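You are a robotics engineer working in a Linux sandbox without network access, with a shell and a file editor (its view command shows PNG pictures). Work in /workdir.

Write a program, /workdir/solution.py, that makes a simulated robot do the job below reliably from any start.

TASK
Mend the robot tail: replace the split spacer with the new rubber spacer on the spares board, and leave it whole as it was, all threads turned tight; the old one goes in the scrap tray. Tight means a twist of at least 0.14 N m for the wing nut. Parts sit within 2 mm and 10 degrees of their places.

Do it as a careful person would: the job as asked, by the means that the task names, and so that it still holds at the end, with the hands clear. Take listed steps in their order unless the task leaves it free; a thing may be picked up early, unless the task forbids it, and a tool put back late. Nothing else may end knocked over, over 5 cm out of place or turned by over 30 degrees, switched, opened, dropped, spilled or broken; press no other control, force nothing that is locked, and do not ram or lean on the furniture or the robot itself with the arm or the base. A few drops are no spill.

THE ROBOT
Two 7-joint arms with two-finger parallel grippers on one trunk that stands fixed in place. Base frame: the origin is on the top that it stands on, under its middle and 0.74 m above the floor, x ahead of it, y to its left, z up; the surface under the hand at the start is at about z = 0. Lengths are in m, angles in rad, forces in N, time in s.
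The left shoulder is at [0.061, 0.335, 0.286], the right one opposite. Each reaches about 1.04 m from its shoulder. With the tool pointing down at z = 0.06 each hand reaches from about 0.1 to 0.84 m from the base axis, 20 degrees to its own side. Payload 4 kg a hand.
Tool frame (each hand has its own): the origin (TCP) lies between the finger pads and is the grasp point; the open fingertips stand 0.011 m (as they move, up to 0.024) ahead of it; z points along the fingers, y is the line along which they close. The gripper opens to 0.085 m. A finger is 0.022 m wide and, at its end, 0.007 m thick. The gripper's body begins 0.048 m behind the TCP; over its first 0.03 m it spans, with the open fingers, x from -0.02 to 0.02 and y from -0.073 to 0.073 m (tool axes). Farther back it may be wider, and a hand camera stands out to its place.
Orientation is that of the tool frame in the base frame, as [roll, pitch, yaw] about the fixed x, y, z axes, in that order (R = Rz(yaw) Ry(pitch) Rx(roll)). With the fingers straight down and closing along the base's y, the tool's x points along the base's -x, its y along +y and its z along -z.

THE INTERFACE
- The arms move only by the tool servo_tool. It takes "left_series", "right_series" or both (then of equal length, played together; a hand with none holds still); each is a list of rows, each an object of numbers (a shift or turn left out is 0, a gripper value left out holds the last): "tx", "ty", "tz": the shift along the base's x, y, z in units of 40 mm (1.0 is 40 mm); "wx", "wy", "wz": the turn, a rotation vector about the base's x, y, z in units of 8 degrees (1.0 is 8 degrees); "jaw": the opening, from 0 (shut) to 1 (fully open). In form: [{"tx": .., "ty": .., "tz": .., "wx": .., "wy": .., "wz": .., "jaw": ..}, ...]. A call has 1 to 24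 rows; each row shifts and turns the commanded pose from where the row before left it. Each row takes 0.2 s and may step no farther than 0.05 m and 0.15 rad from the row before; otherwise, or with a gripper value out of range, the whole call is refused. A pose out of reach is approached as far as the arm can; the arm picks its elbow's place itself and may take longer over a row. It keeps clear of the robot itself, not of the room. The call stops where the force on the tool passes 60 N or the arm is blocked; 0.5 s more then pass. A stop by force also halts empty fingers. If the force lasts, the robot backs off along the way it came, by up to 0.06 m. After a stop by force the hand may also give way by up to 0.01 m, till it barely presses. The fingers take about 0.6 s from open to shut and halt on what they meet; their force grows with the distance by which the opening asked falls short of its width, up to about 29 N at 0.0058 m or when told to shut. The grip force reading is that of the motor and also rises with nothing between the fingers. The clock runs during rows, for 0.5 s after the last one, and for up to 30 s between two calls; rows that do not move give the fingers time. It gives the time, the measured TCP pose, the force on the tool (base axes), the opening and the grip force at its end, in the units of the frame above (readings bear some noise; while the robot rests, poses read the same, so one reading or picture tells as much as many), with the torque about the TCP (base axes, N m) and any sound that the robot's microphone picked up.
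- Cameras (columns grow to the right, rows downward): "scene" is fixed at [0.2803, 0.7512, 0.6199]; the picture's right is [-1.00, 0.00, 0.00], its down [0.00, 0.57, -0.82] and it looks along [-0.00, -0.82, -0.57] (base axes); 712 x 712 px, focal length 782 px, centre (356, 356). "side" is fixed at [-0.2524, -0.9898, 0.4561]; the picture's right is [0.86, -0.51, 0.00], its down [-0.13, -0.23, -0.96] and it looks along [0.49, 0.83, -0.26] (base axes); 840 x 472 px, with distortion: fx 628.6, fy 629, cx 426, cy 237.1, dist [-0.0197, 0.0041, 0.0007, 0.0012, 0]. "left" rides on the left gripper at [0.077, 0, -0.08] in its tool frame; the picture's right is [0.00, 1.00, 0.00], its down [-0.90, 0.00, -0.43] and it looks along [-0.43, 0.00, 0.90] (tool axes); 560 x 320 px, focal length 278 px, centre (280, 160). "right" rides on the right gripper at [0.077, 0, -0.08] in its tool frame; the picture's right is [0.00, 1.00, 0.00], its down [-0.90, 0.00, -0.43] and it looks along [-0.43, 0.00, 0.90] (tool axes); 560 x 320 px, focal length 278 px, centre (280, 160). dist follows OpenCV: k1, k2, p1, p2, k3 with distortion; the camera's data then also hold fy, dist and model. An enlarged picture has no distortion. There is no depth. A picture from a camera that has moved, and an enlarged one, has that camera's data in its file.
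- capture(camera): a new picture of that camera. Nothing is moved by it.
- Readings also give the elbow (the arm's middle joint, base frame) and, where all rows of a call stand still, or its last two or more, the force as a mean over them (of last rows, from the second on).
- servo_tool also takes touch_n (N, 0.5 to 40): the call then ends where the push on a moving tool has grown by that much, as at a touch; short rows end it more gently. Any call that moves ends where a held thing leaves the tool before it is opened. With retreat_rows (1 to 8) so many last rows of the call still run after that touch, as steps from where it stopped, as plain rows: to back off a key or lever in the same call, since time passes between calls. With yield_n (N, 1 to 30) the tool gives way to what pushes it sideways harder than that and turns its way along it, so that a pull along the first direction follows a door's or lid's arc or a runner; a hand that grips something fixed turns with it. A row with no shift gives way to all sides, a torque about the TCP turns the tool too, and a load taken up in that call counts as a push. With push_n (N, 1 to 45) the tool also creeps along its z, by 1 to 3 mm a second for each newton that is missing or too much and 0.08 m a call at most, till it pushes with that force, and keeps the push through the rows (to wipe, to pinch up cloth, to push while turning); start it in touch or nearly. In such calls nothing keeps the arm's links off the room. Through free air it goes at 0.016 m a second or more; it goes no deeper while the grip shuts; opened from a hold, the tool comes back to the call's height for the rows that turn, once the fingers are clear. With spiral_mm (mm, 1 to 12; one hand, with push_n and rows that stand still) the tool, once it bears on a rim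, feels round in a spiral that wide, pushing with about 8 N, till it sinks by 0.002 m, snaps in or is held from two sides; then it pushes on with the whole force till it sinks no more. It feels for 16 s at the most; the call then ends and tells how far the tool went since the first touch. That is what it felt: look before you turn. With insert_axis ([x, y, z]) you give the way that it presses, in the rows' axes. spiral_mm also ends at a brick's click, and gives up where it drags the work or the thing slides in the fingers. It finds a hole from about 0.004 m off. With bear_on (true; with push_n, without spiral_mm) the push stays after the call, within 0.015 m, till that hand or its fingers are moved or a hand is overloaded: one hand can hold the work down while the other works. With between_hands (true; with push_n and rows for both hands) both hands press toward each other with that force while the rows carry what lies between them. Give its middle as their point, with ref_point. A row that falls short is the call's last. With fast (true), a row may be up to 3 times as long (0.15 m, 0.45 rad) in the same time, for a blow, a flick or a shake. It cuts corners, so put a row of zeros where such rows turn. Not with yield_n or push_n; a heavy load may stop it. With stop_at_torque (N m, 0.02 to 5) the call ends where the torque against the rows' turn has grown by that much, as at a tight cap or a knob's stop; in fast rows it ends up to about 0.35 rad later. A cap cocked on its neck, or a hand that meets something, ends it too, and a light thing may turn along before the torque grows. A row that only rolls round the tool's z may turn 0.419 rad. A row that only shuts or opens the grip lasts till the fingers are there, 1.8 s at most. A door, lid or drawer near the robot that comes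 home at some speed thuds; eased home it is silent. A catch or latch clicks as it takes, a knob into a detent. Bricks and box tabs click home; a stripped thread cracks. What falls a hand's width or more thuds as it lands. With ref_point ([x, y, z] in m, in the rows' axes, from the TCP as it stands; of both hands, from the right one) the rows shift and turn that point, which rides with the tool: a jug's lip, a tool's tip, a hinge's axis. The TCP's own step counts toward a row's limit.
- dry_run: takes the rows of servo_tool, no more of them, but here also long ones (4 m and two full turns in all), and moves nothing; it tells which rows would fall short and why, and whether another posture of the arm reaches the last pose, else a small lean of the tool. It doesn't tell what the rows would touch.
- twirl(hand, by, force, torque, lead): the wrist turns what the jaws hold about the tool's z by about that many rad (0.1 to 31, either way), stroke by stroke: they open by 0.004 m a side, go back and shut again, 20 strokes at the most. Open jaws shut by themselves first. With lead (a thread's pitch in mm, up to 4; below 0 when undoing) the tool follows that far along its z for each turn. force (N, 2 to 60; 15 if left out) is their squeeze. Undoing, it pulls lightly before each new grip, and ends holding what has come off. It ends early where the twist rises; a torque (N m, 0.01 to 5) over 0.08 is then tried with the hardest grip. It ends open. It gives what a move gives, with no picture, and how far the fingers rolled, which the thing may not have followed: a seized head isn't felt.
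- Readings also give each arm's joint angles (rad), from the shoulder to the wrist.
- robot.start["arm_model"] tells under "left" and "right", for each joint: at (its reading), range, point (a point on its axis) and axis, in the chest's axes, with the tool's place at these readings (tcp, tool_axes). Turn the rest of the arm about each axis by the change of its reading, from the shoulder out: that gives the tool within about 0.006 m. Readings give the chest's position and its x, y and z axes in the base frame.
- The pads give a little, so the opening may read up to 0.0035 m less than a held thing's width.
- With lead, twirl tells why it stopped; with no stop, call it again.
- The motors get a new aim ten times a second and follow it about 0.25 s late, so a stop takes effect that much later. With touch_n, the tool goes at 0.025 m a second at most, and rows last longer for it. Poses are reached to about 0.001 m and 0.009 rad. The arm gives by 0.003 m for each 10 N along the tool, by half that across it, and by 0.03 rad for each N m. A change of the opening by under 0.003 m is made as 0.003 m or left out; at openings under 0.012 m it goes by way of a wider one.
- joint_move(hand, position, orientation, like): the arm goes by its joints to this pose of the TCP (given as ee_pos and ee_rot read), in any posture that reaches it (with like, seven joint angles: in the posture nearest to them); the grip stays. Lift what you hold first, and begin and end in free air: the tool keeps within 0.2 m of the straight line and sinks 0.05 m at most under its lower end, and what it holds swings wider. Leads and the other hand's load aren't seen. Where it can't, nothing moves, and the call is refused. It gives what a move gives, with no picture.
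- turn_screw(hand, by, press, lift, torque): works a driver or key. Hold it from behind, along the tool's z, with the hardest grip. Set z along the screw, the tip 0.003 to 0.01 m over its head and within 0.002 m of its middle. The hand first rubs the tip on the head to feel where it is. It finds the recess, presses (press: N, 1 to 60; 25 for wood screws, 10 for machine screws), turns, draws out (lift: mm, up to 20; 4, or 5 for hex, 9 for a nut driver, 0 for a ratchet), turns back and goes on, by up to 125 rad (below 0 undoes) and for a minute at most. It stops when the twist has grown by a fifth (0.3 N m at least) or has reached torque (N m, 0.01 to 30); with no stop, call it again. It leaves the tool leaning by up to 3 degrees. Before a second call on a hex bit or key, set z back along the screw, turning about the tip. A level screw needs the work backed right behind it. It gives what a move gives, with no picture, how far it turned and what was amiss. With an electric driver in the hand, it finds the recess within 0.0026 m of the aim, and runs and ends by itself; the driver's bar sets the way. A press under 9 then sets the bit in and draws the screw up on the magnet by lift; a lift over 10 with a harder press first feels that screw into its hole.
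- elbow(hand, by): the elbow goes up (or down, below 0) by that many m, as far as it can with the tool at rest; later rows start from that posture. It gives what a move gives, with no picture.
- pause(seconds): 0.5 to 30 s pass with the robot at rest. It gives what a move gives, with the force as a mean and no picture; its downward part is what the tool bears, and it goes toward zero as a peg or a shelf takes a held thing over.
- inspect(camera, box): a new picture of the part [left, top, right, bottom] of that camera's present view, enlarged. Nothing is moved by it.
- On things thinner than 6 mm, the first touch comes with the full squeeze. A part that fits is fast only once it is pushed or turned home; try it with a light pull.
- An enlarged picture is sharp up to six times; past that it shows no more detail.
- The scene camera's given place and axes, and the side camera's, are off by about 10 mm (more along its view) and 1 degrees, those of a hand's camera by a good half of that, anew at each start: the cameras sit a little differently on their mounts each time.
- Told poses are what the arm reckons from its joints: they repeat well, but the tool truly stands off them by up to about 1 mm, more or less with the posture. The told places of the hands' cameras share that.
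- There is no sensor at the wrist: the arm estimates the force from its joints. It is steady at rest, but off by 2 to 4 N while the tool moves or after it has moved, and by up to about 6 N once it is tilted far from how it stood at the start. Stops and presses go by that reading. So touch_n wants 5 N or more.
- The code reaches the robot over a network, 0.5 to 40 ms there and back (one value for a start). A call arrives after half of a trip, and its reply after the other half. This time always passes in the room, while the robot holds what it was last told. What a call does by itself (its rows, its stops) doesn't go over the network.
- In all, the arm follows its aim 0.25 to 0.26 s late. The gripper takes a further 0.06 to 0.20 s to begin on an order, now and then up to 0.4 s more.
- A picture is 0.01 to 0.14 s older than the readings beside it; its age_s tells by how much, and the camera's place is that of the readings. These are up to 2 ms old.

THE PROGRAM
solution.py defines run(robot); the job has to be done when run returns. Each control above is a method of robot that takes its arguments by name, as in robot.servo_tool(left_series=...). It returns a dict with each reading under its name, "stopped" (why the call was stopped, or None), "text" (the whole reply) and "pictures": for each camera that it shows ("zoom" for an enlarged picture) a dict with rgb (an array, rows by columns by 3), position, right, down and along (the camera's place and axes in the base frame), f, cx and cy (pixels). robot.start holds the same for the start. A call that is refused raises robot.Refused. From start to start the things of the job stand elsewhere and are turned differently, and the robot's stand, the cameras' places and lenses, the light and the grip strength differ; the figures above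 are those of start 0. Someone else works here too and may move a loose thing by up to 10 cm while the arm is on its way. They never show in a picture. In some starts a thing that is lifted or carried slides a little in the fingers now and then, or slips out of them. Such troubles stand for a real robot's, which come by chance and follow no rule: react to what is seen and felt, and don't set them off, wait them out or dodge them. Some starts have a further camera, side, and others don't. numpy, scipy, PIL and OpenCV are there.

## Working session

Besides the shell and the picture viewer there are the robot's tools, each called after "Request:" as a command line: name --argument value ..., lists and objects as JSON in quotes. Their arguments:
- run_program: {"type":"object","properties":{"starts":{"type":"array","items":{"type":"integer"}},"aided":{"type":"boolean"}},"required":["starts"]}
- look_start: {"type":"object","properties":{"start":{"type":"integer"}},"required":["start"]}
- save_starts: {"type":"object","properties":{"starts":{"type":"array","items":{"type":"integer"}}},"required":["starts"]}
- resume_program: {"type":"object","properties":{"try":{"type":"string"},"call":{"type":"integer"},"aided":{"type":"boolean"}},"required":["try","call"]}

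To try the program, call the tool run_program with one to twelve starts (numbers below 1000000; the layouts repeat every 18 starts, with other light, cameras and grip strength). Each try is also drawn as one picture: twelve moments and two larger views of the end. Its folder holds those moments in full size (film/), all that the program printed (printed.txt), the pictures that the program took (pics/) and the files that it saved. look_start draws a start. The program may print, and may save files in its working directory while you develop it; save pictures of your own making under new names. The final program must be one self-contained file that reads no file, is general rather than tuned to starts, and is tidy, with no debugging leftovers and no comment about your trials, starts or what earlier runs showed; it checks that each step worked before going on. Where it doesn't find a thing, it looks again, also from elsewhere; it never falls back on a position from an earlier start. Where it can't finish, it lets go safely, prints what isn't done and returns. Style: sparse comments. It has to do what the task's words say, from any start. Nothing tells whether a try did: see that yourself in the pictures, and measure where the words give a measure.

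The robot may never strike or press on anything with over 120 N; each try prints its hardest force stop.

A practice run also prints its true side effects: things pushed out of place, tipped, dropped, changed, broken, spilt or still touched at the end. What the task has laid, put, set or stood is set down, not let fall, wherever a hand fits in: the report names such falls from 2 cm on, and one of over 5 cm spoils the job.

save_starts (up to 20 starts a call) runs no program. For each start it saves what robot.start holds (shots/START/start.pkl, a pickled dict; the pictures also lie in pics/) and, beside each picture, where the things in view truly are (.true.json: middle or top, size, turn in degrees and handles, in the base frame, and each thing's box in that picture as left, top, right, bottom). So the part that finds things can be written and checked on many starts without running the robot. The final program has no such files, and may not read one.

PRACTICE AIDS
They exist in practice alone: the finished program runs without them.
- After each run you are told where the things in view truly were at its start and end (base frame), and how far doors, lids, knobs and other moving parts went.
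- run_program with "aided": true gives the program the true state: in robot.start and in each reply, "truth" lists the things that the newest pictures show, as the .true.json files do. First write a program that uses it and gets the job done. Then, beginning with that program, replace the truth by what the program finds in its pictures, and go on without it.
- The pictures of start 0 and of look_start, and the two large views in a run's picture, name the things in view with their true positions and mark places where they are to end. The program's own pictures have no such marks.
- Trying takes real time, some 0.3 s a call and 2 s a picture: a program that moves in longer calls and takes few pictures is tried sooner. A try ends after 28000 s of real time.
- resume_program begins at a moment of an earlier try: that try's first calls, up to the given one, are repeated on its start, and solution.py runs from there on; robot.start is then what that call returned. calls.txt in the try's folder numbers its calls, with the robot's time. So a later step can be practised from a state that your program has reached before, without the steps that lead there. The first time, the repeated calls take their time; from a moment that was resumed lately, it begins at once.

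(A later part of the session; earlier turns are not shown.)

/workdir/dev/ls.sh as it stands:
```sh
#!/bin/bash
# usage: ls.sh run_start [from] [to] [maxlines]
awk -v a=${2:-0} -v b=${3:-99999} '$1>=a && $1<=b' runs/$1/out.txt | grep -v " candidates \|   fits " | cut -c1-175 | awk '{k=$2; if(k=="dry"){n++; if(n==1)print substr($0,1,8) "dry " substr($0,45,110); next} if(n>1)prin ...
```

Request:
run_program --starts '[5010,5011,5012,5013,5014,5015,5016,5017,5018,5019,5020,5021]' --aided false

```text
start 5010: the program ran to its end; ended at 896 s after 602 calls; force stops 0; side effects: none; picture: runs/025_start5010/film.png
truly, at the start (base frame, m): tail stand middle [0.283, -0.132, 0.088], turned -84.0 degrees; tail segment middle [0.284, -0.138, 0.036], turned -84.0 degrees; rubber spacer middle [0.283, -0.132, 0.049], turned -84.0 degrees; tail segment middle [0.284, -0.138, 0.062], turned -84.0 degrees; rubber spacer middle [0.283, -0.132, 0.075], turned -84.0 degrees; tail segment middle [0.284, -0.138, 0.088], turned -84.0 degrees; rubber spacer middle [0.324, 0.198, 0.013], turned 162.0 degrees; tail segment middle [0.284, -0.138, 0.113], turned -84.0 degrees; rubber spacer middle [0.283, -0.132, 0.126], turned -84.0 degrees; tail segment middle [0.284, -0.138, 0.139], turned -84.0 degrees; wing nut middle [0.283, -0.132, 0.157], turned -84.0 degrees; tail tip middle [0.283, -0.132, 0.184], turned -84.0 degrees; split spacer middle [0.283, -0.132, 0.101], turned -84.0 degrees; scrap tray top [0.294, -0.354, 0.004], turned -107.0 degrees; tail leaflet middle [0.481, -0.105, 0.133], turned -86.0 degrees; scrap tray middle [0.294, -0.354, 0.015], turned -107.0 degrees
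truly, at the end (base frame, m): tail stand middle [0.282, -0.132, 0.088], turned -88.0 degrees; tail segment middle [0.282, -0.138, 0.036], turned -88.0 degrees; rubber spacer middle [0.281, -0.132, 0.049], turned -88.0 degrees; tail segment middle [0.282, -0.138, 0.062], turned -88.0 degrees; rubber spacer middle [0.281, -0.132, 0.075], turned -89.0 degrees; tail segment middle [0.282, -0.139, 0.088], turned -89.0 degrees; rubber spacer middle [0.282, -0.132, 0.101], turned 57.0 degrees; tail segment middle [0.282, -0.138, 0.114], turned -88.0 degrees; rubber spacer middle [0.282, -0.132, 0.127], turned -88.0 degrees; tail segment middle [0.282, -0.139, 0.14], turned -89.0 degrees; wing nut middle [0.282, -0.132, 0.155], turned 121.0 degrees; tail tip middle [0.282, -0.132, 0.183], turned -60.0 degrees; split spacer middle [0.294, -0.356, 0.009], turned -77.0 degrees; scrap tray top [0.295, -0.355, 0.004], turned -107.0 degrees; tail leaflet middle [0.481, -0.105, 0.133], turned -86.0 degrees; scrap tray middle [0.295, -0.355, 0.015], turned -107.0 degrees

start 5011: the program ran to its end; ended at 1097 s after 771 calls; force stops 0; side effects: none; picture: runs/025_start5011/film.png
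truly, at the start (base frame, m): tail stand middle [0.422, 0.074, 0.088], turned -119.0 degrees; tail segment middle [0.419, 0.069, 0.036], turned -119.0 degrees; rubber spacer middle [0.422, 0.074, 0.049], turned -119.0 degrees; tail segment middle [0.419, 0.069, 0.062], turned -119.0 degrees; rubber spacer middle [0.422, 0.074, 0.075], turned -119.0 degrees; tail segment middle [0.419, 0.069, 0.088], turned -119.0 degrees; rubber spacer middle [0.364, 0.232, 0.012], turned 27.0 degrees; tail segment middle [0.419, 0.069, 0.113], turned -119.0 degrees; rubber spacer middle [0.422, 0.074, 0.126], turned -119.0 degrees; tail segment middle [0.419, 0.069, 0.139], turned -119.0 degrees; wing nut middle [0.422, 0.074, 0.157], turned -119.0 degrees; tail tip middle [0.422, 0.074, 0.184], turned -119.0 degrees; split spacer middle [0.422, 0.074, 0.101], turned -119.0 degrees; scrap tray top [0.374, -0.276, 0.004], turned -112.0 degrees; spares board middle [0.418, 0.234, 0.004], turned -78.0 degrees; tail leaflet middle [0.627, -0.04, 0.133], turned -90.0 degrees
truly, at the end (base frame, m): tail stand middle [0.422, 0.072, 0.088], turned -125.0 degrees; tail segment middle [0.418, 0.067, 0.036], turned -125.0 degrees; rubber spacer middle [0.422, 0.072, 0.049], turned -125.0 degrees; tail segment middle [0.418, 0.067, 0.062], turned -125.0 degrees; rubber spacer middle [0.422, 0.072, 0.075], turned -125.0 degrees; tail segment middle [0.418, 0.067, 0.088], turned -125.0 degrees; rubber spacer middle [0.423, 0.072, 0.101], turned -13.0 degrees; tail segment middle [0.419, 0.067, 0.114], turned -125.0 degrees; rubber spacer middle [0.423, 0.072, 0.127], turned -110.0 degrees; tail segment middle [0.418, 0.066, 0.14], turned -125.0 degrees; wing nut middle [0.422, 0.072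, 0.155], turned -124.0 degrees; tail tip middle [0.422, 0.072, 0.183], turned -101.0 degrees; split spacer middle [0.373, -0.277, 0.009], turned -96.0 degrees; scrap tray top [0.374, -0.277, 0.004], turned -112.0 degrees; tail leaflet middle [0.627, -0.04, 0.133], turned -90.0 degrees; spares board middle [0.418, 0.234, 0.004], turned -78.0 degrees

start 5012: the program ran to its end; ended at 913 s after 617 calls; force stops 0; side effects: none; picture: runs/025_start5012/film.png
truly, at the start (base frame, m): tail stand middle [0.213, -0.139, 0.088], turned -113.0 degrees; tail segment middle [0.21, -0.145, 0.036], turned -113.0 degrees; rubber spacer middle [0.213, -0.139, 0.049], turned -113.0 degrees; tail segment middle [0.21, -0.145, 0.062], turned -113.0 degrees; rubber spacer middle [0.213, -0.139, 0.075], turned -113.0 degrees; tail segment middle [0.21, -0.145, 0.088], turned -113.0 degrees; rubber spacer middle [0.358, 0.27, 0.013], turned 41.0 degrees; tail segment middle [0.21, -0.145, 0.113], turned -113.0 degrees; rubber spacer middle [0.213, -0.139, 0.126], turned -113.0 degrees; tail segment middle [0.21, -0.145, 0.139], turned -113.0 degrees; wing nut middle [0.213, -0.139, 0.157], turned -113.0 degrees; tail tip middle [0.213, -0.139, 0.184], turned -113.0 degrees; split spacer middle [0.213, -0.139, 0.101], turned -113.0 degrees; scrap tray top [0.361, -0.22, 0.004], turned -114.0 degrees; tail leaflet middle [0.596, -0.031, 0.133], turned -83.0 degrees; scrap tray middle [0.361, -0.22, 0.015], turned -114.0 degrees
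truly, at the end (base frame, m): tail stand middle [0.213, -0.138, 0.088], turned -120.0 degrees; tail segment middle [0.209, -0.144, 0.036], turned -120.0 degrees; rubber spacer middle [0.212, -0.138, 0.049], turned -120.0 degrees; tail segment middle [0.209, -0.144, 0.062], turned -120.0 degrees; rubber spacer middle [0.212, -0.138, 0.075], turned -120.0 degrees; tail segment middle [0.209, -0.144, 0.088], turned -120.0 degrees; rubber spacer middle [0.212, -0.138, 0.101], turned -29.0 degrees; tail segment middle [0.209, -0.144, 0.114], turned -119.0 degrees; rubber spacer middle [0.212, -0.139, 0.127], turned 166.0 degrees; tail segment middle [0.209, -0.145, 0.14], turned -121.0 degrees; wing nut middle [0.213, -0.138, 0.155], turned 112.0 degrees; tail tip middle [0.212, -0.138, 0.183], turned -137.0 degrees; split spacer middle [0.362, -0.221, 0.009], turned -68.0 degrees; scrap tray top [0.361, -0.22, 0.004], turned -114.0 degrees; scrap tray middle [0.361, -0.22, 0.015], turned -114.0 degrees

start 5013: the program ran to its end; ended at 930 s after 618 calls; force stops 0; side effects: none; picture: runs/025_start5013/film.png
truly, at the start (base frame, m): tail stand middle [0.402, -0.01, 0.088], turned -106.0 degrees; tail segment middle [0.4, -0.017, 0.036], turned -106.0 degrees; rubber spacer middle [0.402, -0.01, 0.049], turned -106.0 degrees; tail segment middle [0.4, -0.017, 0.062], turned -106.0 degrees; rubber spacer middle [0.402, -0.01, 0.075], turned -106.0 degrees; tail segment middle [0.4, -0.017, 0.088], turned -106.0 degrees; rubber spacer middle [0.357, 0.238, 0.013], turned -18.0 degrees; tail segment middle [0.4, -0.017, 0.113], turned -106.0 degrees; rubber spacer middle [0.402, -0.01, 0.126], turned -106.0 degrees; tail segment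 middle [0.401, -0.017, 0.139], turned -106.0 degrees; wing nut middle [0.402, -0.01, 0.157], turned -106.0 degrees; tail tip middle [0.402, -0.01, 0.184], turned -106.0 degrees; split spacer middle [0.402, -0.01, 0.101], turned -106.0 degrees; scrap tray top [0.343, -0.249, 0.004], turned -94.0 degrees; tail leaflet middle [0.584, 0.033, 0.133], turned -89.0 degrees; spares board middle [0.392, 0.247, 0.004], turned -91.0 degrees
truly, at the end (base frame, m): tail stand middle [0.403, -0.012, 0.088], turned -109.0 degrees; tail segment middle [0.401, -0.018, 0.036], turned -109.0 degrees; rubber spacer middle [0.403, -0.012, 0.049], turned -109.0 degrees; tail segment middle [0.401, -0.018, 0.062], turned -109.0 degrees; rubber spacer middle [0.403, -0.012, 0.075], turned -109.0 degrees; tail segment middle [0.401, -0.018, 0.088], turned -109.0 degrees; rubber spacer middle [0.403, -0.012, 0.101], turned -4.0 degrees; tail segment middle [0.4, -0.018, 0.114], turned -113.0 degrees; rubber spacer middle [0.403, -0.012, 0.127], turned -79.0 degrees; tail segment middle [0.401, -0.018, 0.14], turned -110.0 degrees; wing nut middle [0.403, -0.012, 0.155], turned 137.0 degrees; tail tip middle [0.403, -0.012, 0.183], turned -96.0 degrees; split spacer middle [0.343, -0.249, 0.009], turned -79.0 degrees; scrap tray top [0.343, -0.249, 0.004], turned -94.0 degrees; tail leaflet middle [0.584, 0.033, 0.133], turned -89.0 degrees; scrap tray middle [0.343, -0.249, 0.015], turned -94.0 degrees

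start 5014: the program ran to its end; ended at 1026 s after 725 calls; force stops 0; side effects: none; picture: runs/025_start5014/film.png
truly, at the start (base frame, m): tail stand middle [0.358, -0.045, 0.088], turned -9.0 degrees; tail segment middle [0.365, -0.046, 0.036], turned -9.0 degrees; rubber spacer middle [0.358, -0.045, 0.049], turned -9.0 degrees; tail segment middle [0.365, -0.046, 0.062], turned -9.0 degrees; rubber spacer middle [0.358, -0.045, 0.075], turned -9.0 degrees; tail segment middle [0.365, -0.046, 0.088], turned -9.0 degrees; rubber spacer middle [0.392, 0.264, 0.012], turned 129.0 degrees; tail segment middle [0.365, -0.046, 0.113], turned -9.0 degrees; rubber spacer middle [0.358, -0.045, 0.126], turned -9.0 degrees; tail segment middle [0.365, -0.045, 0.139], turned -9.0 degrees; wing nut middle [0.358, -0.045, 0.157], turned -9.0 degrees; tail tip middle [0.358, -0.045, 0.184], turned -9.0 degrees; split spacer middle [0.358, -0.045, 0.101], turned -9.0 degrees; scrap tray top [0.357, -0.261, 0.004], turned -109.0 degrees; tail leaflet middle [0.569, -0.005, 0.133], turned -86.0 degrees; spares board middle [0.338, 0.225, 0.004], turned -90.0 degrees
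truly, at the end (base frame, m): tail stand middle [0.358, -0.045, 0.088], turned -9.0 degrees; tail segment middle [0.365, -0.046, 0.036], turned -9.0 degrees; rubber spacer middle [0.358, -0.045, 0.049], turned -9.0 degrees; tail segment middle [0.365, -0.046, 0.062], turned -9.0 degrees; rubber spacer middle [0.358, -0.045, 0.075], turned -9.0 degrees; tail segment middle [0.365, -0.046, 0.088], turned -9.0 degrees; rubber spacer middle [0.359, -0.045, 0.101], turned 95.0 degrees; tail segment middle [0.365, -0.046, 0.114], turned -9.0 degrees; rubber spacer middle [0.358, -0.045, 0.127], turned 96.0 degrees; tail segment middle [0.365, -0.045, 0.14], turned -10.0 degrees; wing nut middle [0.358, -0.045, 0.155], turned 174.0 degrees; tail tip middle [0.358, -0.045, 0.183], turned -13.0 degrees; split spacer middle [0.358, -0.261, 0.009], turned 25.0 degrees; scrap tray top [0.357, -0.261, 0.004], turned -109.0 degrees; tail leaflet middle [0.569, -0.005, 0.133], turned -86.0 degrees; scrap tray middle [0.357, -0.261, 0.015], turned -109.0 degrees

start 5015: the program ran to its end; ended at 957 s after 632 calls; force stops 0; side effects: none; picture: runs/025_start5015/film.png
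truly, at the start (base frame, m): tail stand middle [0.292, 0.117, 0.088], turned -93.0 degrees; tail segment middle [0.291, 0.111, 0.036], turned -93.0 degrees; rubber spacer middle [0.292, 0.117, 0.049], turned -93.0 degrees; tail segment middle [0.291, 0.111, 0.062], turned -93.0 degrees; rubber spacer middle [0.292, 0.117, 0.075], turned -93.0 degrees; tail segment middle [0.291, 0.111, 0.088], turned -93.0 degrees; rubber spacer middle [0.349, 0.316, 0.011], turned 60.0 degrees; tail segment middle [0.291, 0.111, 0.113], turned -93.0 degrees; rubber spacer middle [0.292, 0.117, 0.126], turned -93.0 degrees; tail segment middle [0.291, 0.111, 0.139], turned -93.0 degrees; wing nut middle [0.292, 0.117, 0.157], turned -93.0 degrees; tail tip middle [0.292, 0.117, 0.184], turned -93.0 degrees; split spacer middle [0.292, 0.117, 0.101], turned -93.0 degrees; scrap tray top [0.319, -0.117, 0.004], turned -125.0 degrees; tail leaflet middle [0.515, 0.029, 0.133], turned -86.0 degrees; scrap tray middle [0.319, -0.117, 0.015], turned -125.0 degrees
truly, at the end (base frame, m): tail stand middle [0.291, 0.117, 0.088], turned -94.0 degrees; tail segment middle [0.291, 0.111, 0.036], turned -94.0 degrees; rubber spacer middle [0.291, 0.117, 0.049], turned -94.0 degrees; tail segment middle [0.291, 0.111, 0.062], turned -94.0 degrees; rubber spacer middle [0.291, 0.117, 0.075], turned -93.0 degrees; tail segment middle [0.291, 0.111, 0.088], turned -93.0 degrees; rubber spacer middle [0.291, 0.117, 0.101], turned 12.0 degrees; tail segment middle [0.291, 0.11, 0.114], turned -93.0 degrees; rubber spacer middle [0.291, 0.117, 0.127], turned -26.0 degrees; tail segment middle [0.29, 0.111, 0.14], turned -95.0 degrees; wing nut middle [0.291, 0.117, 0.155], turned 134.0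 degrees; tail tip middle [0.291, 0.117, 0.183], turned -50.0 degrees; split spacer middle [0.32, -0.118, 0.009], turned -95.0 degrees; scrap tray top [0.32, -0.117, 0.004], turned -125.0 degrees; tail leaflet middle [0.515, 0.029, 0.133], turned -86.0 degrees; spares board middle [0.291, 0.273, 0.004], turned -103.0 degrees

start 5016: the program ran to its end; ended at 917 s after 621 calls; force stops 0; side effects: none; picture: runs/025_start5016/film.png
truly, at the start (base frame, m): tail stand middle [0.276, 0.035, 0.088], turned -127.0 degrees; tail segment middle [0.272, 0.03, 0.036], turned -127.0 degrees; rubber spacer middle [0.276, 0.035, 0.049], turned -127.0 degrees; tail segment middle [0.272, 0.03, 0.062], turned -127.0 degrees; rubber spacer middle [0.276, 0.035, 0.075], turned -127.0 degrees; tail segment middle [0.272, 0.03, 0.088], turned -127.0 degrees; rubber spacer middle [0.3, 0.294, 0.013], turned -78.0 degrees; tail segment middle [0.272, 0.03, 0.113], turned -127.0 degrees; rubber spacer middle [0.276, 0.035, 0.126], turned -127.0 degrees; tail segment middle [0.272, 0.029, 0.139], turned -127.0 degrees; wing nut middle [0.276, 0.035, 0.157], turned -127.0 degrees; tail tip middle [0.276, 0.035, 0.184], turned -127.0 degrees; split spacer middle [0.276, 0.035, 0.101], turned -127.0 degrees; scrap tray top [0.346, -0.18, 0.004], turned -56.0 degrees; tail leaflet middle [0.481, 0.132, 0.133], turned -90.0 degrees; spares board middle [0.265, 0.279, 0.004], turned -112.0 degrees
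truly, at the end (base frame, m): tail stand middle [0.277, 0.035, 0.088], turned -126.0 degrees; tail segment middle [0.273, 0.03, 0.036], turned -126.0 degrees; rubber spacer middle [0.277, 0.036, 0.049], turned -126.0 degrees; tail segment middle [0.273, 0.03, 0.062], turned -126.0 degrees; rubber spacer middle [0.277, 0.036, 0.075], turned -126.0 degrees; tail segment middle [0.273, 0.03, 0.088], turned -126.0 degrees; rubber spacer middle [0.277, 0.035, 0.101], turned -54.0 degrees; tail segment middle [0.273, 0.03, 0.114], turned -127.0 degrees; rubber spacer middle [0.277, 0.035, 0.127], turned -96.0 degrees; tail segment middle [0.273, 0.03, 0.14], turned -127.0 degrees; wing nut middle [0.277, 0.035, 0.155], turned -135.0 degrees; tail tip middle [0.277, 0.035, 0.183], turned -113.0 degrees; split spacer middle [0.347, -0.18, 0.009], turned 155.0 degrees; scrap tray top [0.346, -0.18, 0.004], turned -56.0 degrees; tail leaflet middle [0.481, 0.132, 0.133], turned -90.0 degrees; scrap tray middle [0.346, -0.18, 0.015], turned -56.0 degrees

start 5017: the program ran to its end; ended at 994 s after 671 calls; force stops 0; side effects: none; picture: runs/025_start5017/film.png
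truly, at the start (base frame, m): tail stand middle [0.263, -0.058, 0.088], turned -125.0 degrees; tail segment middle [0.259, -0.063, 0.036], turned -125.0 degrees; rubber spacer middle [0.263, -0.058, 0.049], turned -125.0 degrees; tail segment middle [0.259, -0.063, 0.062], turned -125.0 degrees; rubber spacer middle [0.263, -0.058, 0.075], turned -125.0 degrees; tail segment middle [0.259, -0.063, 0.088], turned -125.0 degrees; rubber spacer middle [0.214, 0.171, 0.013], turned -17.0 degrees; tail segment middle [0.259, -0.063, 0.113], turned -125.0 degrees; rubber spacer middle [0.263, -0.058, 0.126], turned -125.0 degrees; tail segment middle [0.259, -0.064, 0.139], turned -125.0 degrees; wing nut middle [0.263, -0.058, 0.157], turned -125.0 degrees; tail tip middle [0.263, -0.058, 0.184], turned -125.0 degrees; split spacer middle [0.263, -0.058, 0.101], turned -125.0 degrees; scrap tray top [0.211, -0.225, 0.004], turned -105.0 degrees; tail leaflet middle [0.481, 0.012, 0.133], turned -89.0 degrees; scrap tray middle [0.211, -0.225, 0.015], turned -105.0 degrees
truly, at the end (base frame, m): tail stand middle [0.261, -0.057, 0.088], turned -133.0 degrees; tail segment middle [0.256, -0.061, 0.036], turned -134.0 degrees; rubber spacer middle [0.261, -0.057, 0.049], turned -134.0 degrees; tail segment middle [0.256, -0.061, 0.062], turned -134.0 degrees; rubber spacer middle [0.261, -0.057, 0.075], turned -134.0 degrees; tail segment middle [0.256, -0.062, 0.088], turned -134.0 degrees; rubber spacer middle [0.261, -0.057, 0.101], turned -30.0 degrees; tail segment middle [0.256, -0.062, 0.114], turned -134.0 degrees; rubber spacer middle [0.261, -0.057, 0.127], turned -88.0 degrees; tail segment middle [0.256, -0.062, 0.14], turned -134.0 degrees; wing nut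 middle [0.261, -0.057, 0.155], turned 37.0 degrees; tail tip middle [0.261, -0.057, 0.183], turned -135.0 degrees; split spacer middle [0.211, -0.226, 0.009], turned -89.0 degrees; scrap tray top [0.211, -0.225, 0.004], turned -105.0 degrees; tail leaflet middle [0.481, 0.012, 0.133], turned -89.0 degrees; scrap tray middle [0.211, -0.225, 0.015], turned -105.0 degrees

start 5018: the program ran to its end; ended at 944 s after 635 calls; force stops 0; side effects: none; picture: runs/025_start5018/film.png
truly, at the start (base frame, m): tail stand middle [0.354, 0.008, 0.088], turned -152.0 degrees; tail segment middle [0.349, 0.005, 0.036], turned -152.0 degrees; rubber spacer middle [0.354, 0.008, 0.049], turned -152.0 degrees; tail segment middle [0.349, 0.005, 0.062], turned -152.0 degrees; rubber spacer middle [0.354, 0.008, 0.075], turned -152.0 degrees; tail segment middle [0.349, 0.005, 0.088], turned -152.0 degrees; rubber spacer middle [0.315, 0.329, 0.011], turned 52.0 degrees; tail segment middle [0.349, 0.005, 0.113], turned -152.0 degrees; rubber spacer middle [0.354, 0.008, 0.126], turned -152.0 degrees; tail segment middle [0.349, 0.004, 0.139], turned -152.0 degrees; wing nut middle [0.354, 0.008, 0.157], turned -152.0 degrees; tail tip middle [0.354, 0.008, 0.184], turned -152.0 degrees; split spacer middle [0.354, 0.008, 0.101], turned -152.0 degrees; scrap tray top [0.323, -0.197, 0.004], turned -69.0 degrees; tail leaflet middle [0.565, -0.02, 0.133], turned -93.0 degrees; scrap tray middle [0.323, -0.197, 0.015], turned -69.0 degrees
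truly, at the end (base frame, m): tail stand middle [0.354, 0.007, 0.088], turned -158.0 degrees; tail segment middle [0.348, 0.005, 0.036], turned -158.0 degrees; rubber spacer middle [0.354, 0.007, 0.049], turned -158.0 degrees; tail segment middle [0.348, 0.005, 0.062], turned -158.0 degrees; rubber spacer middle [0.354, 0.007, 0.075], turned -158.0 degrees; tail segment middle [0.348, 0.004, 0.088], turned -158.0 degrees; rubber spacer middle [0.354, 0.007, 0.101], turned 18.0 degrees; tail segment middle [0.348, 0.005, 0.114], turned -158.0 degrees; rubber spacer middle [0.354, 0.007, 0.127], turned -171.0 degrees; tail segment middle [0.348, 0.005, 0.14], turned -158.0 degrees; wing nut middle [0.354, 0.007, 0.155], turned -154.0 degrees; tail tip middle [0.354, 0.007, 0.183], turned -129.0 degrees; split spacer middle [0.322, -0.197, 0.009], turned 96.0 degrees; scrap tray top [0.323, -0.197, 0.004], turned -69.0 degrees; tail leaflet middle [0.565, -0.02, 0.133], turned -93.0 degrees; scrap tray middle [0.323, -0.197, 0.015], turned -69.0 degrees

start 5019: the program ran to its end; ended at 962 s after 668 calls; force stops 0; side effects: none; picture: runs/025_start5019/film.png
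truly, at the start (base frame, m): tail stand middle [0.417, -0.102, 0.088], turned -148.0 degrees; tail segment middle [0.412, -0.106, 0.036], turned -148.0 degrees; rubber spacer middle [0.417, -0.102, 0.049], turned -148.0 degrees; tail segment middle [0.412, -0.106, 0.062], turned -148.0 degrees; rubber spacer middle [0.417, -0.102, 0.075], turned -148.0 degrees; tail segment middle [0.412, -0.106, 0.088], turned -148.0 degrees; rubber spacer middle [0.414, 0.175, 0.01], turned 161.0 degrees; tail segment middle [0.412, -0.106, 0.113], turned -148.0 degrees; rubber spacer middle [0.417, -0.102, 0.126], turned -148.0 degrees; tail segment middle [0.412, -0.106, 0.139], turned -148.0 degrees; wing nut middle [0.417, -0.102, 0.157], turned -148.0 degrees; tail tip middle [0.417, -0.102, 0.184], turned -148.0 degrees; split spacer middle [0.417, -0.102, 0.101], turned -148.0 degrees; scrap tray top [0.422, -0.298, 0.004], turned -122.0 degrees; tail leaflet middle [0.611, 0.001, 0.133], turned -90.0 degrees; scrap tray middle [0.422, -0.298, 0.015], turned -122.0 degrees
truly, at the end (base frame, m): tail stand middle [0.418, -0.104, 0.088], turned -153.0 degrees; tail segment middle [0.412, -0.107, 0.036], turned -153.0 degrees; rubber spacer middle [0.418, -0.104, 0.049], turned -153.0 degrees; tail segment middle [0.412, -0.107, 0.062], turned -153.0 degrees; rubber spacer middle [0.418, -0.104, 0.075], turned -153.0 degrees; tail segment middle [0.412, -0.107, 0.088], turned -153.0 degrees; rubber spacer middle [0.418, -0.104, 0.101], turned 169.0 degrees; tail segment middle [0.412, -0.108, 0.114], turned -151.0 degrees; rubber spacer middle [0.417, -0.104, 0.127], turned -169.0 degrees; tail segment middle [0.411, -0.108, 0.14], turned -154.0 degrees; wing nut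 middle [0.418, -0.104, 0.155], turned -154.0 degrees; tail tip middle [0.418, -0.104, 0.183], turned -140.0 degrees; split spacer middle [0.423, -0.298, 0.009], turned -151.0 degrees; scrap tray top [0.422, -0.299, 0.004], turned -122.0 degrees; tail leaflet middle [0.611, 0.001, 0.133], turned -90.0 degrees; scrap tray middle [0.422, -0.299, 0.015], turned -122.0 degrees

start 5020: the program ran to its end; ended at 897 s after 607 calls; force stops 0; side effects: none; picture: runs/025_start5020/film.png
truly, at the start (base frame, m): tail stand middle [0.283, -0.094, 0.088], turned -74.0 degrees; tail segment middle [0.284, -0.101, 0.036], turned -74.0 degrees; rubber spacer middle [0.283, -0.094, 0.049], turned -74.0 degrees; tail segment middle [0.284, -0.101, 0.062], turned -74.0 degrees; rubber spacer middle [0.283, -0.094, 0.075], turned -74.0 degrees; tail segment middle [0.284, -0.101, 0.088], turned -74.0 degrees; rubber spacer middle [0.227, 0.18, 0.013], turned 173.0 degrees; tail segment middle [0.284, -0.101, 0.113], turned -74.0 degrees; rubber spacer middle [0.283, -0.094, 0.126], turned -74.0 degrees; tail segment middle [0.285, -0.101, 0.139], turned -74.0 degrees; wing nut middle [0.283, -0.094, 0.157], turned -74.0 degrees; tail tip middle [0.283, -0.094, 0.184], turned -74.0 degrees; split spacer middle [0.283, -0.094, 0.101], turned -74.0 degrees; scrap tray top [0.273, -0.315, 0.004], turned -124.0 degrees; tail leaflet middle [0.483, -0.078, 0.133], turned -91.0 degrees; scrap tray middle [0.273, -0.315, 0.015], turned -124.0 degrees
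truly, at the end (base frame, m): tail stand middle [0.283, -0.094, 0.088], turned -75.0 degrees; tail segment middle [0.285, -0.101, 0.036], turned -75.0 degrees; rubber spacer middle [0.283, -0.094, 0.049], turned -75.0 degrees; tail segment middle [0.285, -0.101, 0.062], turned -75.0 degrees; rubber spacer middle [0.283, -0.094, 0.075], turned -75.0 degrees; tail segment middle [0.285, -0.1, 0.088], turned -74.0 degrees; rubber spacer middle [0.282, -0.094, 0.101], turned 128.0 degrees; tail segment middle [0.284, -0.101, 0.114], turned -75.0 degrees; rubber spacer middle [0.283, -0.095, 0.127], turned -90.0 degrees; tail segment middle [0.285, -0.101, 0.14], turned -75.0 degrees; wing nut middle [0.283, -0.094, 0.155], turned 122.0 degrees; tail tip middle [0.283, -0.094, 0.183], turned -46.0 degrees; split spacer middle [0.273, -0.315, 0.009], turned -65.0 degrees; scrap tray top [0.273, -0.315, 0.004], turned -124.0 degrees; tail leaflet middle [0.483, -0.078, 0.133], turned -91.0 degrees; scrap tray middle [0.273, -0.315, 0.015], turned -124.0 degrees

start 5021: the program ran to its end; ended at 892 s after 584 calls; force stops 0; side effects: none; picture: runs/025_start5021/film.png
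truly, at the start (base frame, m): tail stand middle [0.333, 0.057, 0.088], turned -71.0 degrees; tail segment middle [0.335, 0.051, 0.036], turned -71.0 degrees; rubber spacer middle [0.333, 0.057, 0.049], turned -71.0 degrees; tail segment middle [0.335, 0.051, 0.062], turned -71.0 degrees; rubber spacer middle [0.333, 0.057, 0.075], turned -71.0 degrees; tail segment middle [0.335, 0.051, 0.088], turned -71.0 degrees; rubber spacer middle [0.39, 0.317, 0.013], turned -120.0 degrees; tail segment middle [0.335, 0.051, 0.113], turned -71.0 degrees; rubber spacer middle [0.333, 0.057, 0.126], turned -71.0 degrees; tail segment middle [0.335, 0.051, 0.139], turned -71.0 degrees; wing nut middle [0.333, 0.057, 0.157], turned -71.0 degrees; tail tip middle [0.333, 0.057, 0.184], turned -71.0 degrees; split spacer middle [0.333, 0.057, 0.101], turned -71.0 degrees; scrap tray top [0.3, -0.151, 0.004], turned -91.0 degrees; tail leaflet middle [0.585, 0.03, 0.133], turned -90.0 degrees; spares board middle [0.373, 0.278, 0.004], turned -86.0 degrees
truly, at the end (base frame, m): tail stand middle [0.332, 0.055, 0.088], turned -74.0 degrees; tail segment middle [0.334, 0.049, 0.036], turned -74.0 degrees; rubber spacer middle [0.332, 0.055, 0.049], turned -74.0 degrees; tail segment middle [0.334, 0.049, 0.062], turned -74.0 degrees; rubber spacer middle [0.332, 0.055, 0.075], turned -74.0 degrees; tail segment middle [0.334, 0.049, 0.088], turned -74.0 degrees; rubber spacer middle [0.332, 0.055, 0.101], turned -177.0 degrees; tail segment middle [0.334, 0.048, 0.114], turned -74.0 degrees; rubber spacer middle [0.332, 0.055, 0.127], turned -104.0 degrees; tail segment middle [0.335, 0.048, 0.14], turned -74.0 degrees; wing nut middle [0.332, 0.055, 0.155], turned 140.0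 degrees; tail tip middle [0.332, 0.055, 0.183], turned -54.0 degrees; split spacer middle [0.3, -0.151, 0.009], turned -31.0 degrees; scrap tray top [0.3, -0.151, 0.004], turned -91.0 degrees; tail leaflet middle [0.585, 0.03, 0.133], turned -90.0 degrees; scrap tray middle [0.3, -0.151, 0.015], turned -91.0 degrees
```

```bash
cd /workdir; for d in runs/025_start*; do echo "== $d $(cat $d/printed.txt | head -3)"; grep -E "MISHAP|STOP|GIVE|CRASH|tighten|heard|left hand" $d/out.txt | grep -v "snap" | cut -c1-200 | head -12; done
```

```text
== runs/025_start5010 
   47    >> ['heard: pop']
   49 drawn True [1.8,-1.3,-1.8] , 1.0, 0.0], [0.0, 0.0, 1.0]] heard: pop
  854 tighten 0.25 7.291 -0.0215
== runs/025_start5011 
   97 MISHAP Mishap('the new spacer is not to be found') 
  124    >> ['heard: pop']
  126 drawn True [-0.6,-0.9,-0.3] , 1.0, 0.0], [0.0, 0.0, 1.0]] heard: pop
  946 tighten 0.22 6.554 0.004
  961 tighten 0.42 5.904 0.4496
  977    STOP stopped in row 4 (left hand): the held thing left the tool; the commanded pose is now the measured one
  978 MISHAP Mishap('stopped in row 4 (left hand): the held thing left the tool; the commanded pose is now the measured one') 
== runs/025_start5012 
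   47    >> ['heard: pop']
   48 drawn True [1.5,0.9,-1.2] , 1.0, 0.0], [0.0, 0.0, 1.0]] heard: pop
  512 MISHAP Mishap('the fingers missed the top spacer') 
  883 tighten 0.24 6.204 0.0088
== runs/025_start5013 
   46    >> ['heard: pop']
   48 drawn True [-0.2,-1.0,-1.4] , 1.0, 0.0], [0.0, 0.0, 1.0]] heard: pop
  897 tighten 0.25 5.723 0.0469
== runs/025_start5014 
   48    >> ['heard: pop']
   49 drawn True [-0.3,-0.6,-1.9] , 1.0, 0.0], [0.0, 0.0, 1.0]] heard: pop
  333    >> ['heard: thud, thud']
  333    STOP stopped in row 6 (left hand): the held thing left the tool; the commanded pose is now the measured one
  334 MISHAP Mishap('stopped in row 6 (left hand): the held thing left the tool; the commanded pose is now the measured one') 
  571 MISHAP Mishap('the top spacer has slid in the fingers') 
  995 tighten 0.41 2.536 0.0352
== runs/025_start5015 
   62    >> ['heard: pop']
   64 drawn True [0.0,1.9,-2.9] , 1.0, 0.0], [0.0, 0.0, 1.0]] heard: pop
  926 tighten 0.25 5.322 0.0095
== runs/025_start5016 
   48    >> ['heard: pop']
   49 drawn True [-0.1,0.6,-3.7] , 1.0, 0.0], [0.0, 0.0, 1.0]] heard: pop
  886 tighten 0.36 4.497 -0.0311
== runs/025_start5017 
   45    >> ['heard: pop']
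   47 drawn True [0.0,0.9,0.0] , 1.0, 0.0], [0.0, 0.0, 1.0]] heard: pop
  500 MISHAP Mishap('the fingers missed the top spacer') 
  864 tighten 0.02 25.05 0.0482
  942 tighten 0.16 7.538 0.087
  961 tighten 0.32 5.591 -0.0668
== runs/025_start5018 
   47    >> ['heard: pop']
   49 drawn True [-1.2,-0.5,-0.8] , 1.0, 0.0], [0.0, 0.0, 1.0]] heard: pop
  914 tighten 0.39 5.352 -0.0103
== runs/025_start5019 
   44    >> ['heard: pop']
   46 drawn True [-0.2,-0.6,-0.1] , 1.0, 0.0], [0.0, 0.0, 1.0]] heard: pop
  930 tighten 0.24 9.693 0.1336
== runs/025_start5020 
   45    >> ['heard: pop']
   47 drawn True [-1.4,-0.6,-1.7] , 1.0, 0.0], [0.0, 0.0, 1.0]] heard: pop
  865 tighten 0.28 5.789 0.0252
== runs/025_start5021 
   52    >> ['heard: pop']
   54 drawn True [0.4,2.3,-0.2] , 1.0, 0.0], [0.0, 0.0, 1.0]] heard: pop
  859 tighten 0.25 5.488 -0.0958
```

View /workdir/runs/025_start5011/film.png

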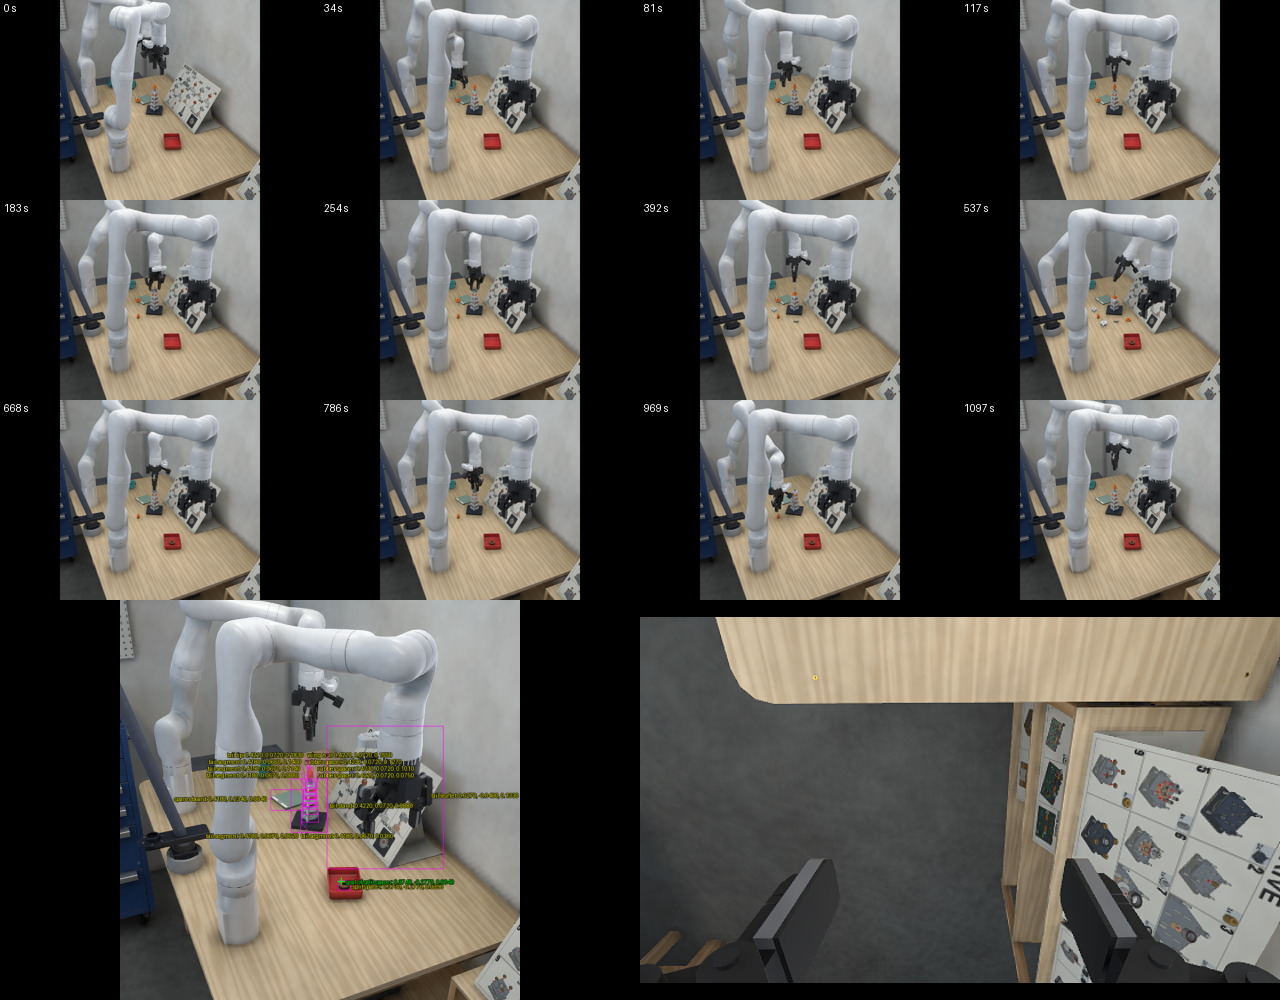

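```bash
cd /workdir; bash dev/ls.sh 025_start5011 20 120 60; echo; bash dev/ls.sh 025_start5012 495 540 30; echo; bash dev/ls.sh 025_start5017 485 530 30
```

```text
   20 cal 0.8057 0.7649 [0.4322,0.0753,-0.0043] [0.4308,0.077,0.1609]
   23 cal 0.8723 0.8226 [0.4205,0.0843,-0.0044] [0.4188,0.0833,0.1602]
   26 cal 0.9222 0.854 [0.4117,0.0727,-0.0039] [0.4123,0.0708,0.1599]
   28 cal 0.7633 0.8585 [0.4111,0.0729,-0.0046] [0.4129,0.0711,0.1595]
   28 mount [3.6394,-3.2971,-6.4913,4.0496,11.1371,3.3919,6.1394,-8.8534,1.1575,-0.1421,-0.183] [0.8969,0.8388,0.9186,0.805,0.8954,0.8351,0.9418,0.856,0.85,0.876]
   33 fit new spacer False 0.3721 0.9316 [0.3661,0.2316,0.0068] [-24.3443,-3.956] -88.33 
   33 fit new spacer False 0.3582 0.9393 [0.3657,0.2318,0.0061] [-24.655,-4.5541] -88.06 
   60 fit new spacer False 0.222 0 [0.4742,0.0875,-0.0008] [-0.2985,0.7313] 0.0019 
   63 fit new spacer False 0.1979 0 [0.4733,0.0907,-0.0004] [-1.4846,-0.1454] -0.0019 
   66 fit new spacer False 0.208 0 [0.4381,0.1007,0.0119] [-17.7996,-36.0113] -28.07 
   69 fit new spacer False 0.2031 0 [0.4101,0.1295,0.0002] [2.6113,-1.6857] 0.0385 
   74 fit new spacer False 0.1683 0 [0.4086,0.127,-0.0004] [-2.6279,-1.9853] -0.0456 
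   77 fit new spacer False 0.4489 0 [0.3732,0.1145,0.0176] [49.793,-27.0541] 61.47 
   81 fit new spacer False 0.1522 0 [0.3729,0.0516,0.0306] [-27.419,-50.3068] -28.59 
   88 fit new spacer False 0.2391 0 [0.3589,0.0677,0.031] [50.4453,-26.9298] 61.9 
   90 fit new spacer False 0.1606 0 [0.3959,0.0459,0.0109] [-40.8235,4.5323] -93.41 
   92 fit new spacer False 0.1777 0 [0.4159,0.036,0.0132] [2.2619,47.5996] 178.2 
   94 fit new spacer False 0.2309 0 [0.4375,0.0219,0.0] [-3.2441,0.7635] 0.0217 
   97 fit new spacer False 0.1312 0 [0.4531,0.0561,0.0063] [22.9569,11.78] 119.4 
   97 MISHAP Mishap('the new spacer is not to be found') 
  111 fit new spacer True 0.7904 0.9551 [0.3661,0.2314,0.0071] [-28.0419,-5.8806] -87.31 
  111    stands out 0.9955 0 0.548
  111 === bring tip lay_aside
  117 fit tip True 0.8422 0.9441 [0.4214,0.0745,0.1661] [-0.0117,0.0344] -118.5 

  496 slid second segment 0.0009 [0.4,1.9,-0.3]
  499 fit second segment True 0.662 0 [0.2121,-0.1396,0.1055] [0.0729,0.1491] -111 
  499 === bring top spacer put_on
  505 fit top spacer True 0.7486 0.9282 [0.3482,-0.1006,0.0004] [0.0638,-0.0923] 104.9 
  512 gripped top spacer 0.0285 0.1 [0.0004,0.0002,-0.0002] [0.3,1.1,-0.5]
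  512 MISHAP Mishap('the fingers missed the top spacer') 
  525 fit top spacer True 0.7592 0.9136 [0.4213,-0.0863,0.0001] [0.0539,-0.0035] 0 
  525    stands out 1 0 1
  529 fit top spacer True 0.7512 0.927 [0.4212,-0.0861,0.0001] [-0.0193,-0.0609] -0 
  538 gripped top spacer 0.0308 9.7 [0.0002,-0.0003,-0.0004] [-0.7,0.9,-0.4]

  487 fit second segment True 0.6261 0 [0.2633,-0.0584,0.1058] [0.3587,-0.2025] -124 
  487 === bring top spacer put_on
  493 fit top spacer True 0.7199 0.919 [0.3244,-0.1801,0.0006] [0.0997,-0.2214] 120.3 
  500 gripped top spacer 0.0284 0 [0.0002,0.0001,-0.0] [2.2,0.7,0.6]
  500 MISHAP Mishap('the fingers missed the top spacer') 
  513 fit top spacer True 0.7389 0.9038 [0.3077,-0.2336,0.0004] [0.2099,-0.306] 0.0006 
  513    stands out 1 0 1
  517 fit top spacer True 0.7073 0.9178 [0.3076,-0.2338,0.0005] [0.0858,-0.3162] 0.0008 
  524 gripped top spacer 0.0308 8.3 [0.0001,0.0,-0.0006] [1.8,0.4,1.2]
```

```bash
cd /workdir; bash dev/ls.sh 025_start5017 820 970 70; echo; bash dev/ls.sh 025_start5011 965 1100 50; ls runs/025_start5011 | head -50
```

```text
  830 fit wing nut True 0.5887 0 [0.2608,-0.0576,0.1482] [0.0041,0.0017] -64.81 
  831 fit wing nut True 0.5969 0 [0.2612,-0.0574,0.1488] [0.0044,-0.0002] 103.5 
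  831   lag [-0.2697,-0.0219] 0.12
  833 fit wing nut True 0.5941 0 [0.2612,-0.0575,0.1488] [0.0032,-0.0009] 91.73 
  833   lag [-0.5456,0.0017] 0.44
  834 fit wing nut True 0.6247 0 [0.2613,-0.0575,0.1488] [0.0019,-0.0007] 80.01 
  834   lag [-0.8097,-0.0712] 0.37
  836 fit wing nut True 0.6243 0 [0.2612,-0.0576,0.1486] [0.0017,-0.0014] 68.4 
  836   lag [-0.9518,0.0258] 0.04
  837 fit wing nut True 0.5662 0 [0.2612,-0.0576,0.1486] [0.0015,-0.003] 57.12 
  837   lag [-0.7791,0.0108] 0.31
  839 fit wing nut True 0.5776 0 [0.2612,-0.0576,0.1486] [0.0013,-0.0032] 45.69 
  839   lag [-0.7508,0.0667] 0.17
  840 fit wing nut True 0.6224 0 [0.2611,-0.0575,0.1484] [0.0019,-0.003] 34.01 
  840   lag [-0.9675,-0.0065] 0.2
  842 fit wing nut True 0.5577 0 [0.2612,-0.0576,0.1487] [0.0006,0.0005] 21.79 
  842   lag [-1.7293,0.0812] 0.2
  843 fit wing nut True 0.4272 0 [0.2611,-0.0577,0.1489] [0.0005,-0.0012] 18.51 
  843   lag [6.4466,0.0415] 0.31
  846 stand 0.902 [-0.0,0.0002] -130.9
  846 fit wing nut True 0.5966 0 [0.2613,-0.0573,0.1483] [-0.2395,-0.0078] 11.22 
  864 stand 0.6967 [-0.0003,-0.0] -130.9
  864 fit wing nut True 0.5673 0 [0.2615,-0.0572,0.1486] [0.3561,0.1957] -13.82 
  864 tighten 0.02 25.05 0.0482
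  869 fit wing nut True 0.5049 0 [0.2611,-0.0576,0.1492] [0.1858,0.0943] -14.59 
  884 fit wing nut True 0.5746 0 [0.2612,-0.0577,0.1489] [0.0001,0.0003] -15.24 
  885 fit wing nut True 0.6079 0 [0.2612,-0.0577,0.1489] [0.0007,0.0002] -26.88 
  885   lag [-0.1816,-0.0547] 0.28
  887 fit wing nut True 0.6266 0 [0.2612,-0.0577,0.1489] [0.0011,-0.0003] -38.47 
  887   lag [-0.3058,-0.0786] 0.2
  888 fit wing nut True 0.674 0 [0.2611,-0.0576,0.1487] [-0.0006,-0.0005] -49.84 
  888   lag [-0.2232,-0.0588] 0.37
  890 fit wing nut True 0.6349 0 [0.261,-0.0576,0.1487] [-0.0043,-0.0018] -61.16 
  890   lag [-0.0817,-0.1173] 0.23
  891 fit wing nut True 0.598 0 [0.2609,-0.0576,0.1488] [-0.004,-0.0007] -72.56 
  891   lag [-0.0186,-0.0474] 0.2
  893 fit wing nut True 0.5698 0 [0.2609,-0.0575,0.1487] [-0.0038,-0.0001] -83.89 
  893   lag [0.109,-0.0755] 0.19
  894 fit wing nut True 0.588 0 [0.2609,-0.0574,0.1487] [-0.0036,0.0004] -95.42 
  894   lag [0.0411,-0.129] 0.25
  903 fit wing nut True 0.6558 0 [0.261,-0.0574,0.1481] [0.8572,-0.2051] -95.47 
  918 fit wing nut True 0.6034 0 [0.2611,-0.0575,0.1482] [0.0015,-0.0012] -95.03 
  919 fit wing nut True 0.5816 0 [0.2615,-0.0576,0.1486] [0.0022,-0.0004] 73.43 
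  919   lag [-0.0781,0.0004] 0.28
  922 fit wing nut True 0.5455 0 [0.2615,-0.0576,0.1485] [0.0035,-0.0016] 61.92 
  922   lag [-0.1255,-0.0063] 0.19
  923 fit wing nut True 0.5708 0 [0.2612,-0.0572,0.1483] [0.0036,-0.0015] 50.44 
  923   lag [-0.1465,-2.6626] 0.38
  927 stand 0.6921 [-0.0001,0.0] -133.5
  927 fit wing nut True 0.6473 0 [0.2609,-0.0572,0.1483] [0.5487,-0.6508] 50.29 
  942 stand 0.7998 [0.0001,0.0002] -133.6
  942 fit wing nut True 0.5246 0 [0.2608,-0.057,0.1484] [-0.1742,0.64] 42.75 
  942 tighten 0.16 7.538 0.087
  961 stand 0.8144 [-0.0002,-0.0003] -133.5
  961 fit wing nut True 0.5724 0 [0.2607,-0.0572,0.1484] [0.6101,-0.0991] 37.16 
  961 tighten 0.32 5.591 -0.0668
  961 === bring tip put_on
  968 fit tip True 0.7877 0.9383 [0.3002,0.0715,0.0005] [0.2439,-0.2434] 119.9 

  968 fit tip True 0.7829 0.9541 [0.2928,0.0358,-0.0002] [0.1209,-0.1] 150.1 
  975 gripped tip 0.0177 34.5 [0.0,0.0004,-0.0004] [0.8,-0.4,-0.9]
  977    STOP stopped in row 4 (left hand): the held thing left the tool; the commanded pose is now the measured one
  978 MISHAP Mishap('stopped in row 4 (left hand): the held thing left the tool; the commanded pose is now the measured one') 
  992 fit tip True 0.7793 0.96 [0.2848,0.037,0.0089] [-44.597,35.9524] -128.9 
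  992    stands out 0.9772 0 1
  997 fit tip True 0.7168 0.943 [0.2847,0.0375,0.0089] [-44.7649,35.7349] -128.6 
 1004 gripped tip 0.018 34.7 [0.0,-0.0,0.0001] [1.6,0.0,-0.3]
 1015 fit tip True 0.7635 0.681 [0.2996,0.1337,0.0563] [-13.934,-55.54] -100.8 
 1015 hold tip [-0.0022,-0.0004,0.0024] [-1.0593,-0.5936,0.0]
 1019 set down tip -0.0025 [2.7,0.3,-0.2]
 1022 fit tip True 0.8475 0.9495 [0.2962,0.1391,0.0094] [-15.1343,-55.244] 63.16 
 1032 fit tip True 0.8675 0.9572 [0.2966,0.1391,0.0089] [-15.1122,-55.2651] -73.05 
 1041 gripped tip 0.018 35.3 [0.0002,0.0001,-0.0009] [0.6,-1.3,-1.5]
 1052 fit tip True 0.8465 0.718 [0.3165,0.1561,0.0494] [-0.2872,0.0266] 29.91 
 1052 hold tip [-0.0001,-0.0002,-0.0002] [-0.0298,0.0635,-0.0]
 1056 set down tip 0.0003 [2.1,0.8,3.6]
 1059 fit tip True 0.7491 0.7412 [0.3168,0.1564,-0.0003] [0.1842,-0.0757] 30.02 
 1070 fit tip True 0.8193 0.9326 [0.3159,0.1562,-0.001] [-0.1326,0.0551] 30.02 
 1080 gripped tip 0.0177 34.7 [0.0001,-0.0003,-0.0006] [3.4,-0.2,0.3]
 1086 fit tip True 0.8238 0.9347 [0.3923,0.0925,0.2146] [-0.3602,0.0555] 145.2 
 1086 hold tip [-0.0008,-0.0002,-0.0001] [-0.1694,0.3035,0.0]
 1086 stand 0.9111 [0.0,0.0003] -124.6
 1086 rod 0.6782 [-0.0001,0.0002]
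 1089    >> ['heard: snap']
 1092 pressed -0.0018 [-1.6,2.4,11.3] , 0.0002], [0.0, 1.0, 0.0], [-0.0002, 0.0, 1.0]] heard: snap
 1094 fit tip True 0.8356 0.9437 [0.4218,0.0724,0.1655] [0.2093,-0.1786] 145.4 
 1097 END
calls.txt
film
film.png
log.pkl
map.png
out.txt
pics
printed.txt
sk
sk_001_t18_cal.jpg
sk_002_t20_cal.jpg
sk_003_t23_cal.jpg
sk_004_t26_cal.jpg
sk_005_t27_cal.jpg
sk_006_t27_seek.jpg
sk_007_t32_newspacer.jpg
sk_008_t32_seek.jpg
sk_009_t32_newspacer.jpg
sk_010_t38_seek.jpg
sk_011_t40_seek.jpg
sk_012_t43_seek.jpg
sk_013_t48_seek.jpg
sk_014_t52_seek.jpg
sk_015_t55_seek.jpg
sk_016_t60_newspacer.jpg
sk_017_t62_newspacer.jpg
sk_018_t65_newspacer.jpg
sk_019_t68_newspacer.jpg
sk_020_t74_newspacer.jpg
sk_021_t77_newspacer.jpg
sk_022_t81_newspacer.jpg
sk_023_t87_newspacer.jpg
sk_024_t89_newspacer.jpg
sk_025_t91_newspacer.jpg
sk_026_t94_newspacer.jpg
sk_027_t96_newspacer.jpg
sk_028_t107_seek.jpg
sk_029_t111_newspacer.jpg
sk_030_t117_tip.jpg
sk_031_t134_tip.jpg
sk_032_t141_tip.jpg
sk_033_t146_wingnut.jpg
sk_034_t328_wingnut.jpg
sk_035_t347_wingnut.jpg
sk_036_t354_wingnut.jpg
sk_037_t359_topsegment.jpg
sk_038_t379_topsegment.jpg
sk_039_t386_topsegment.jpg
sk_040_t392_topspacer.jpg
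sk_041_t413_topspacer.jpg
```

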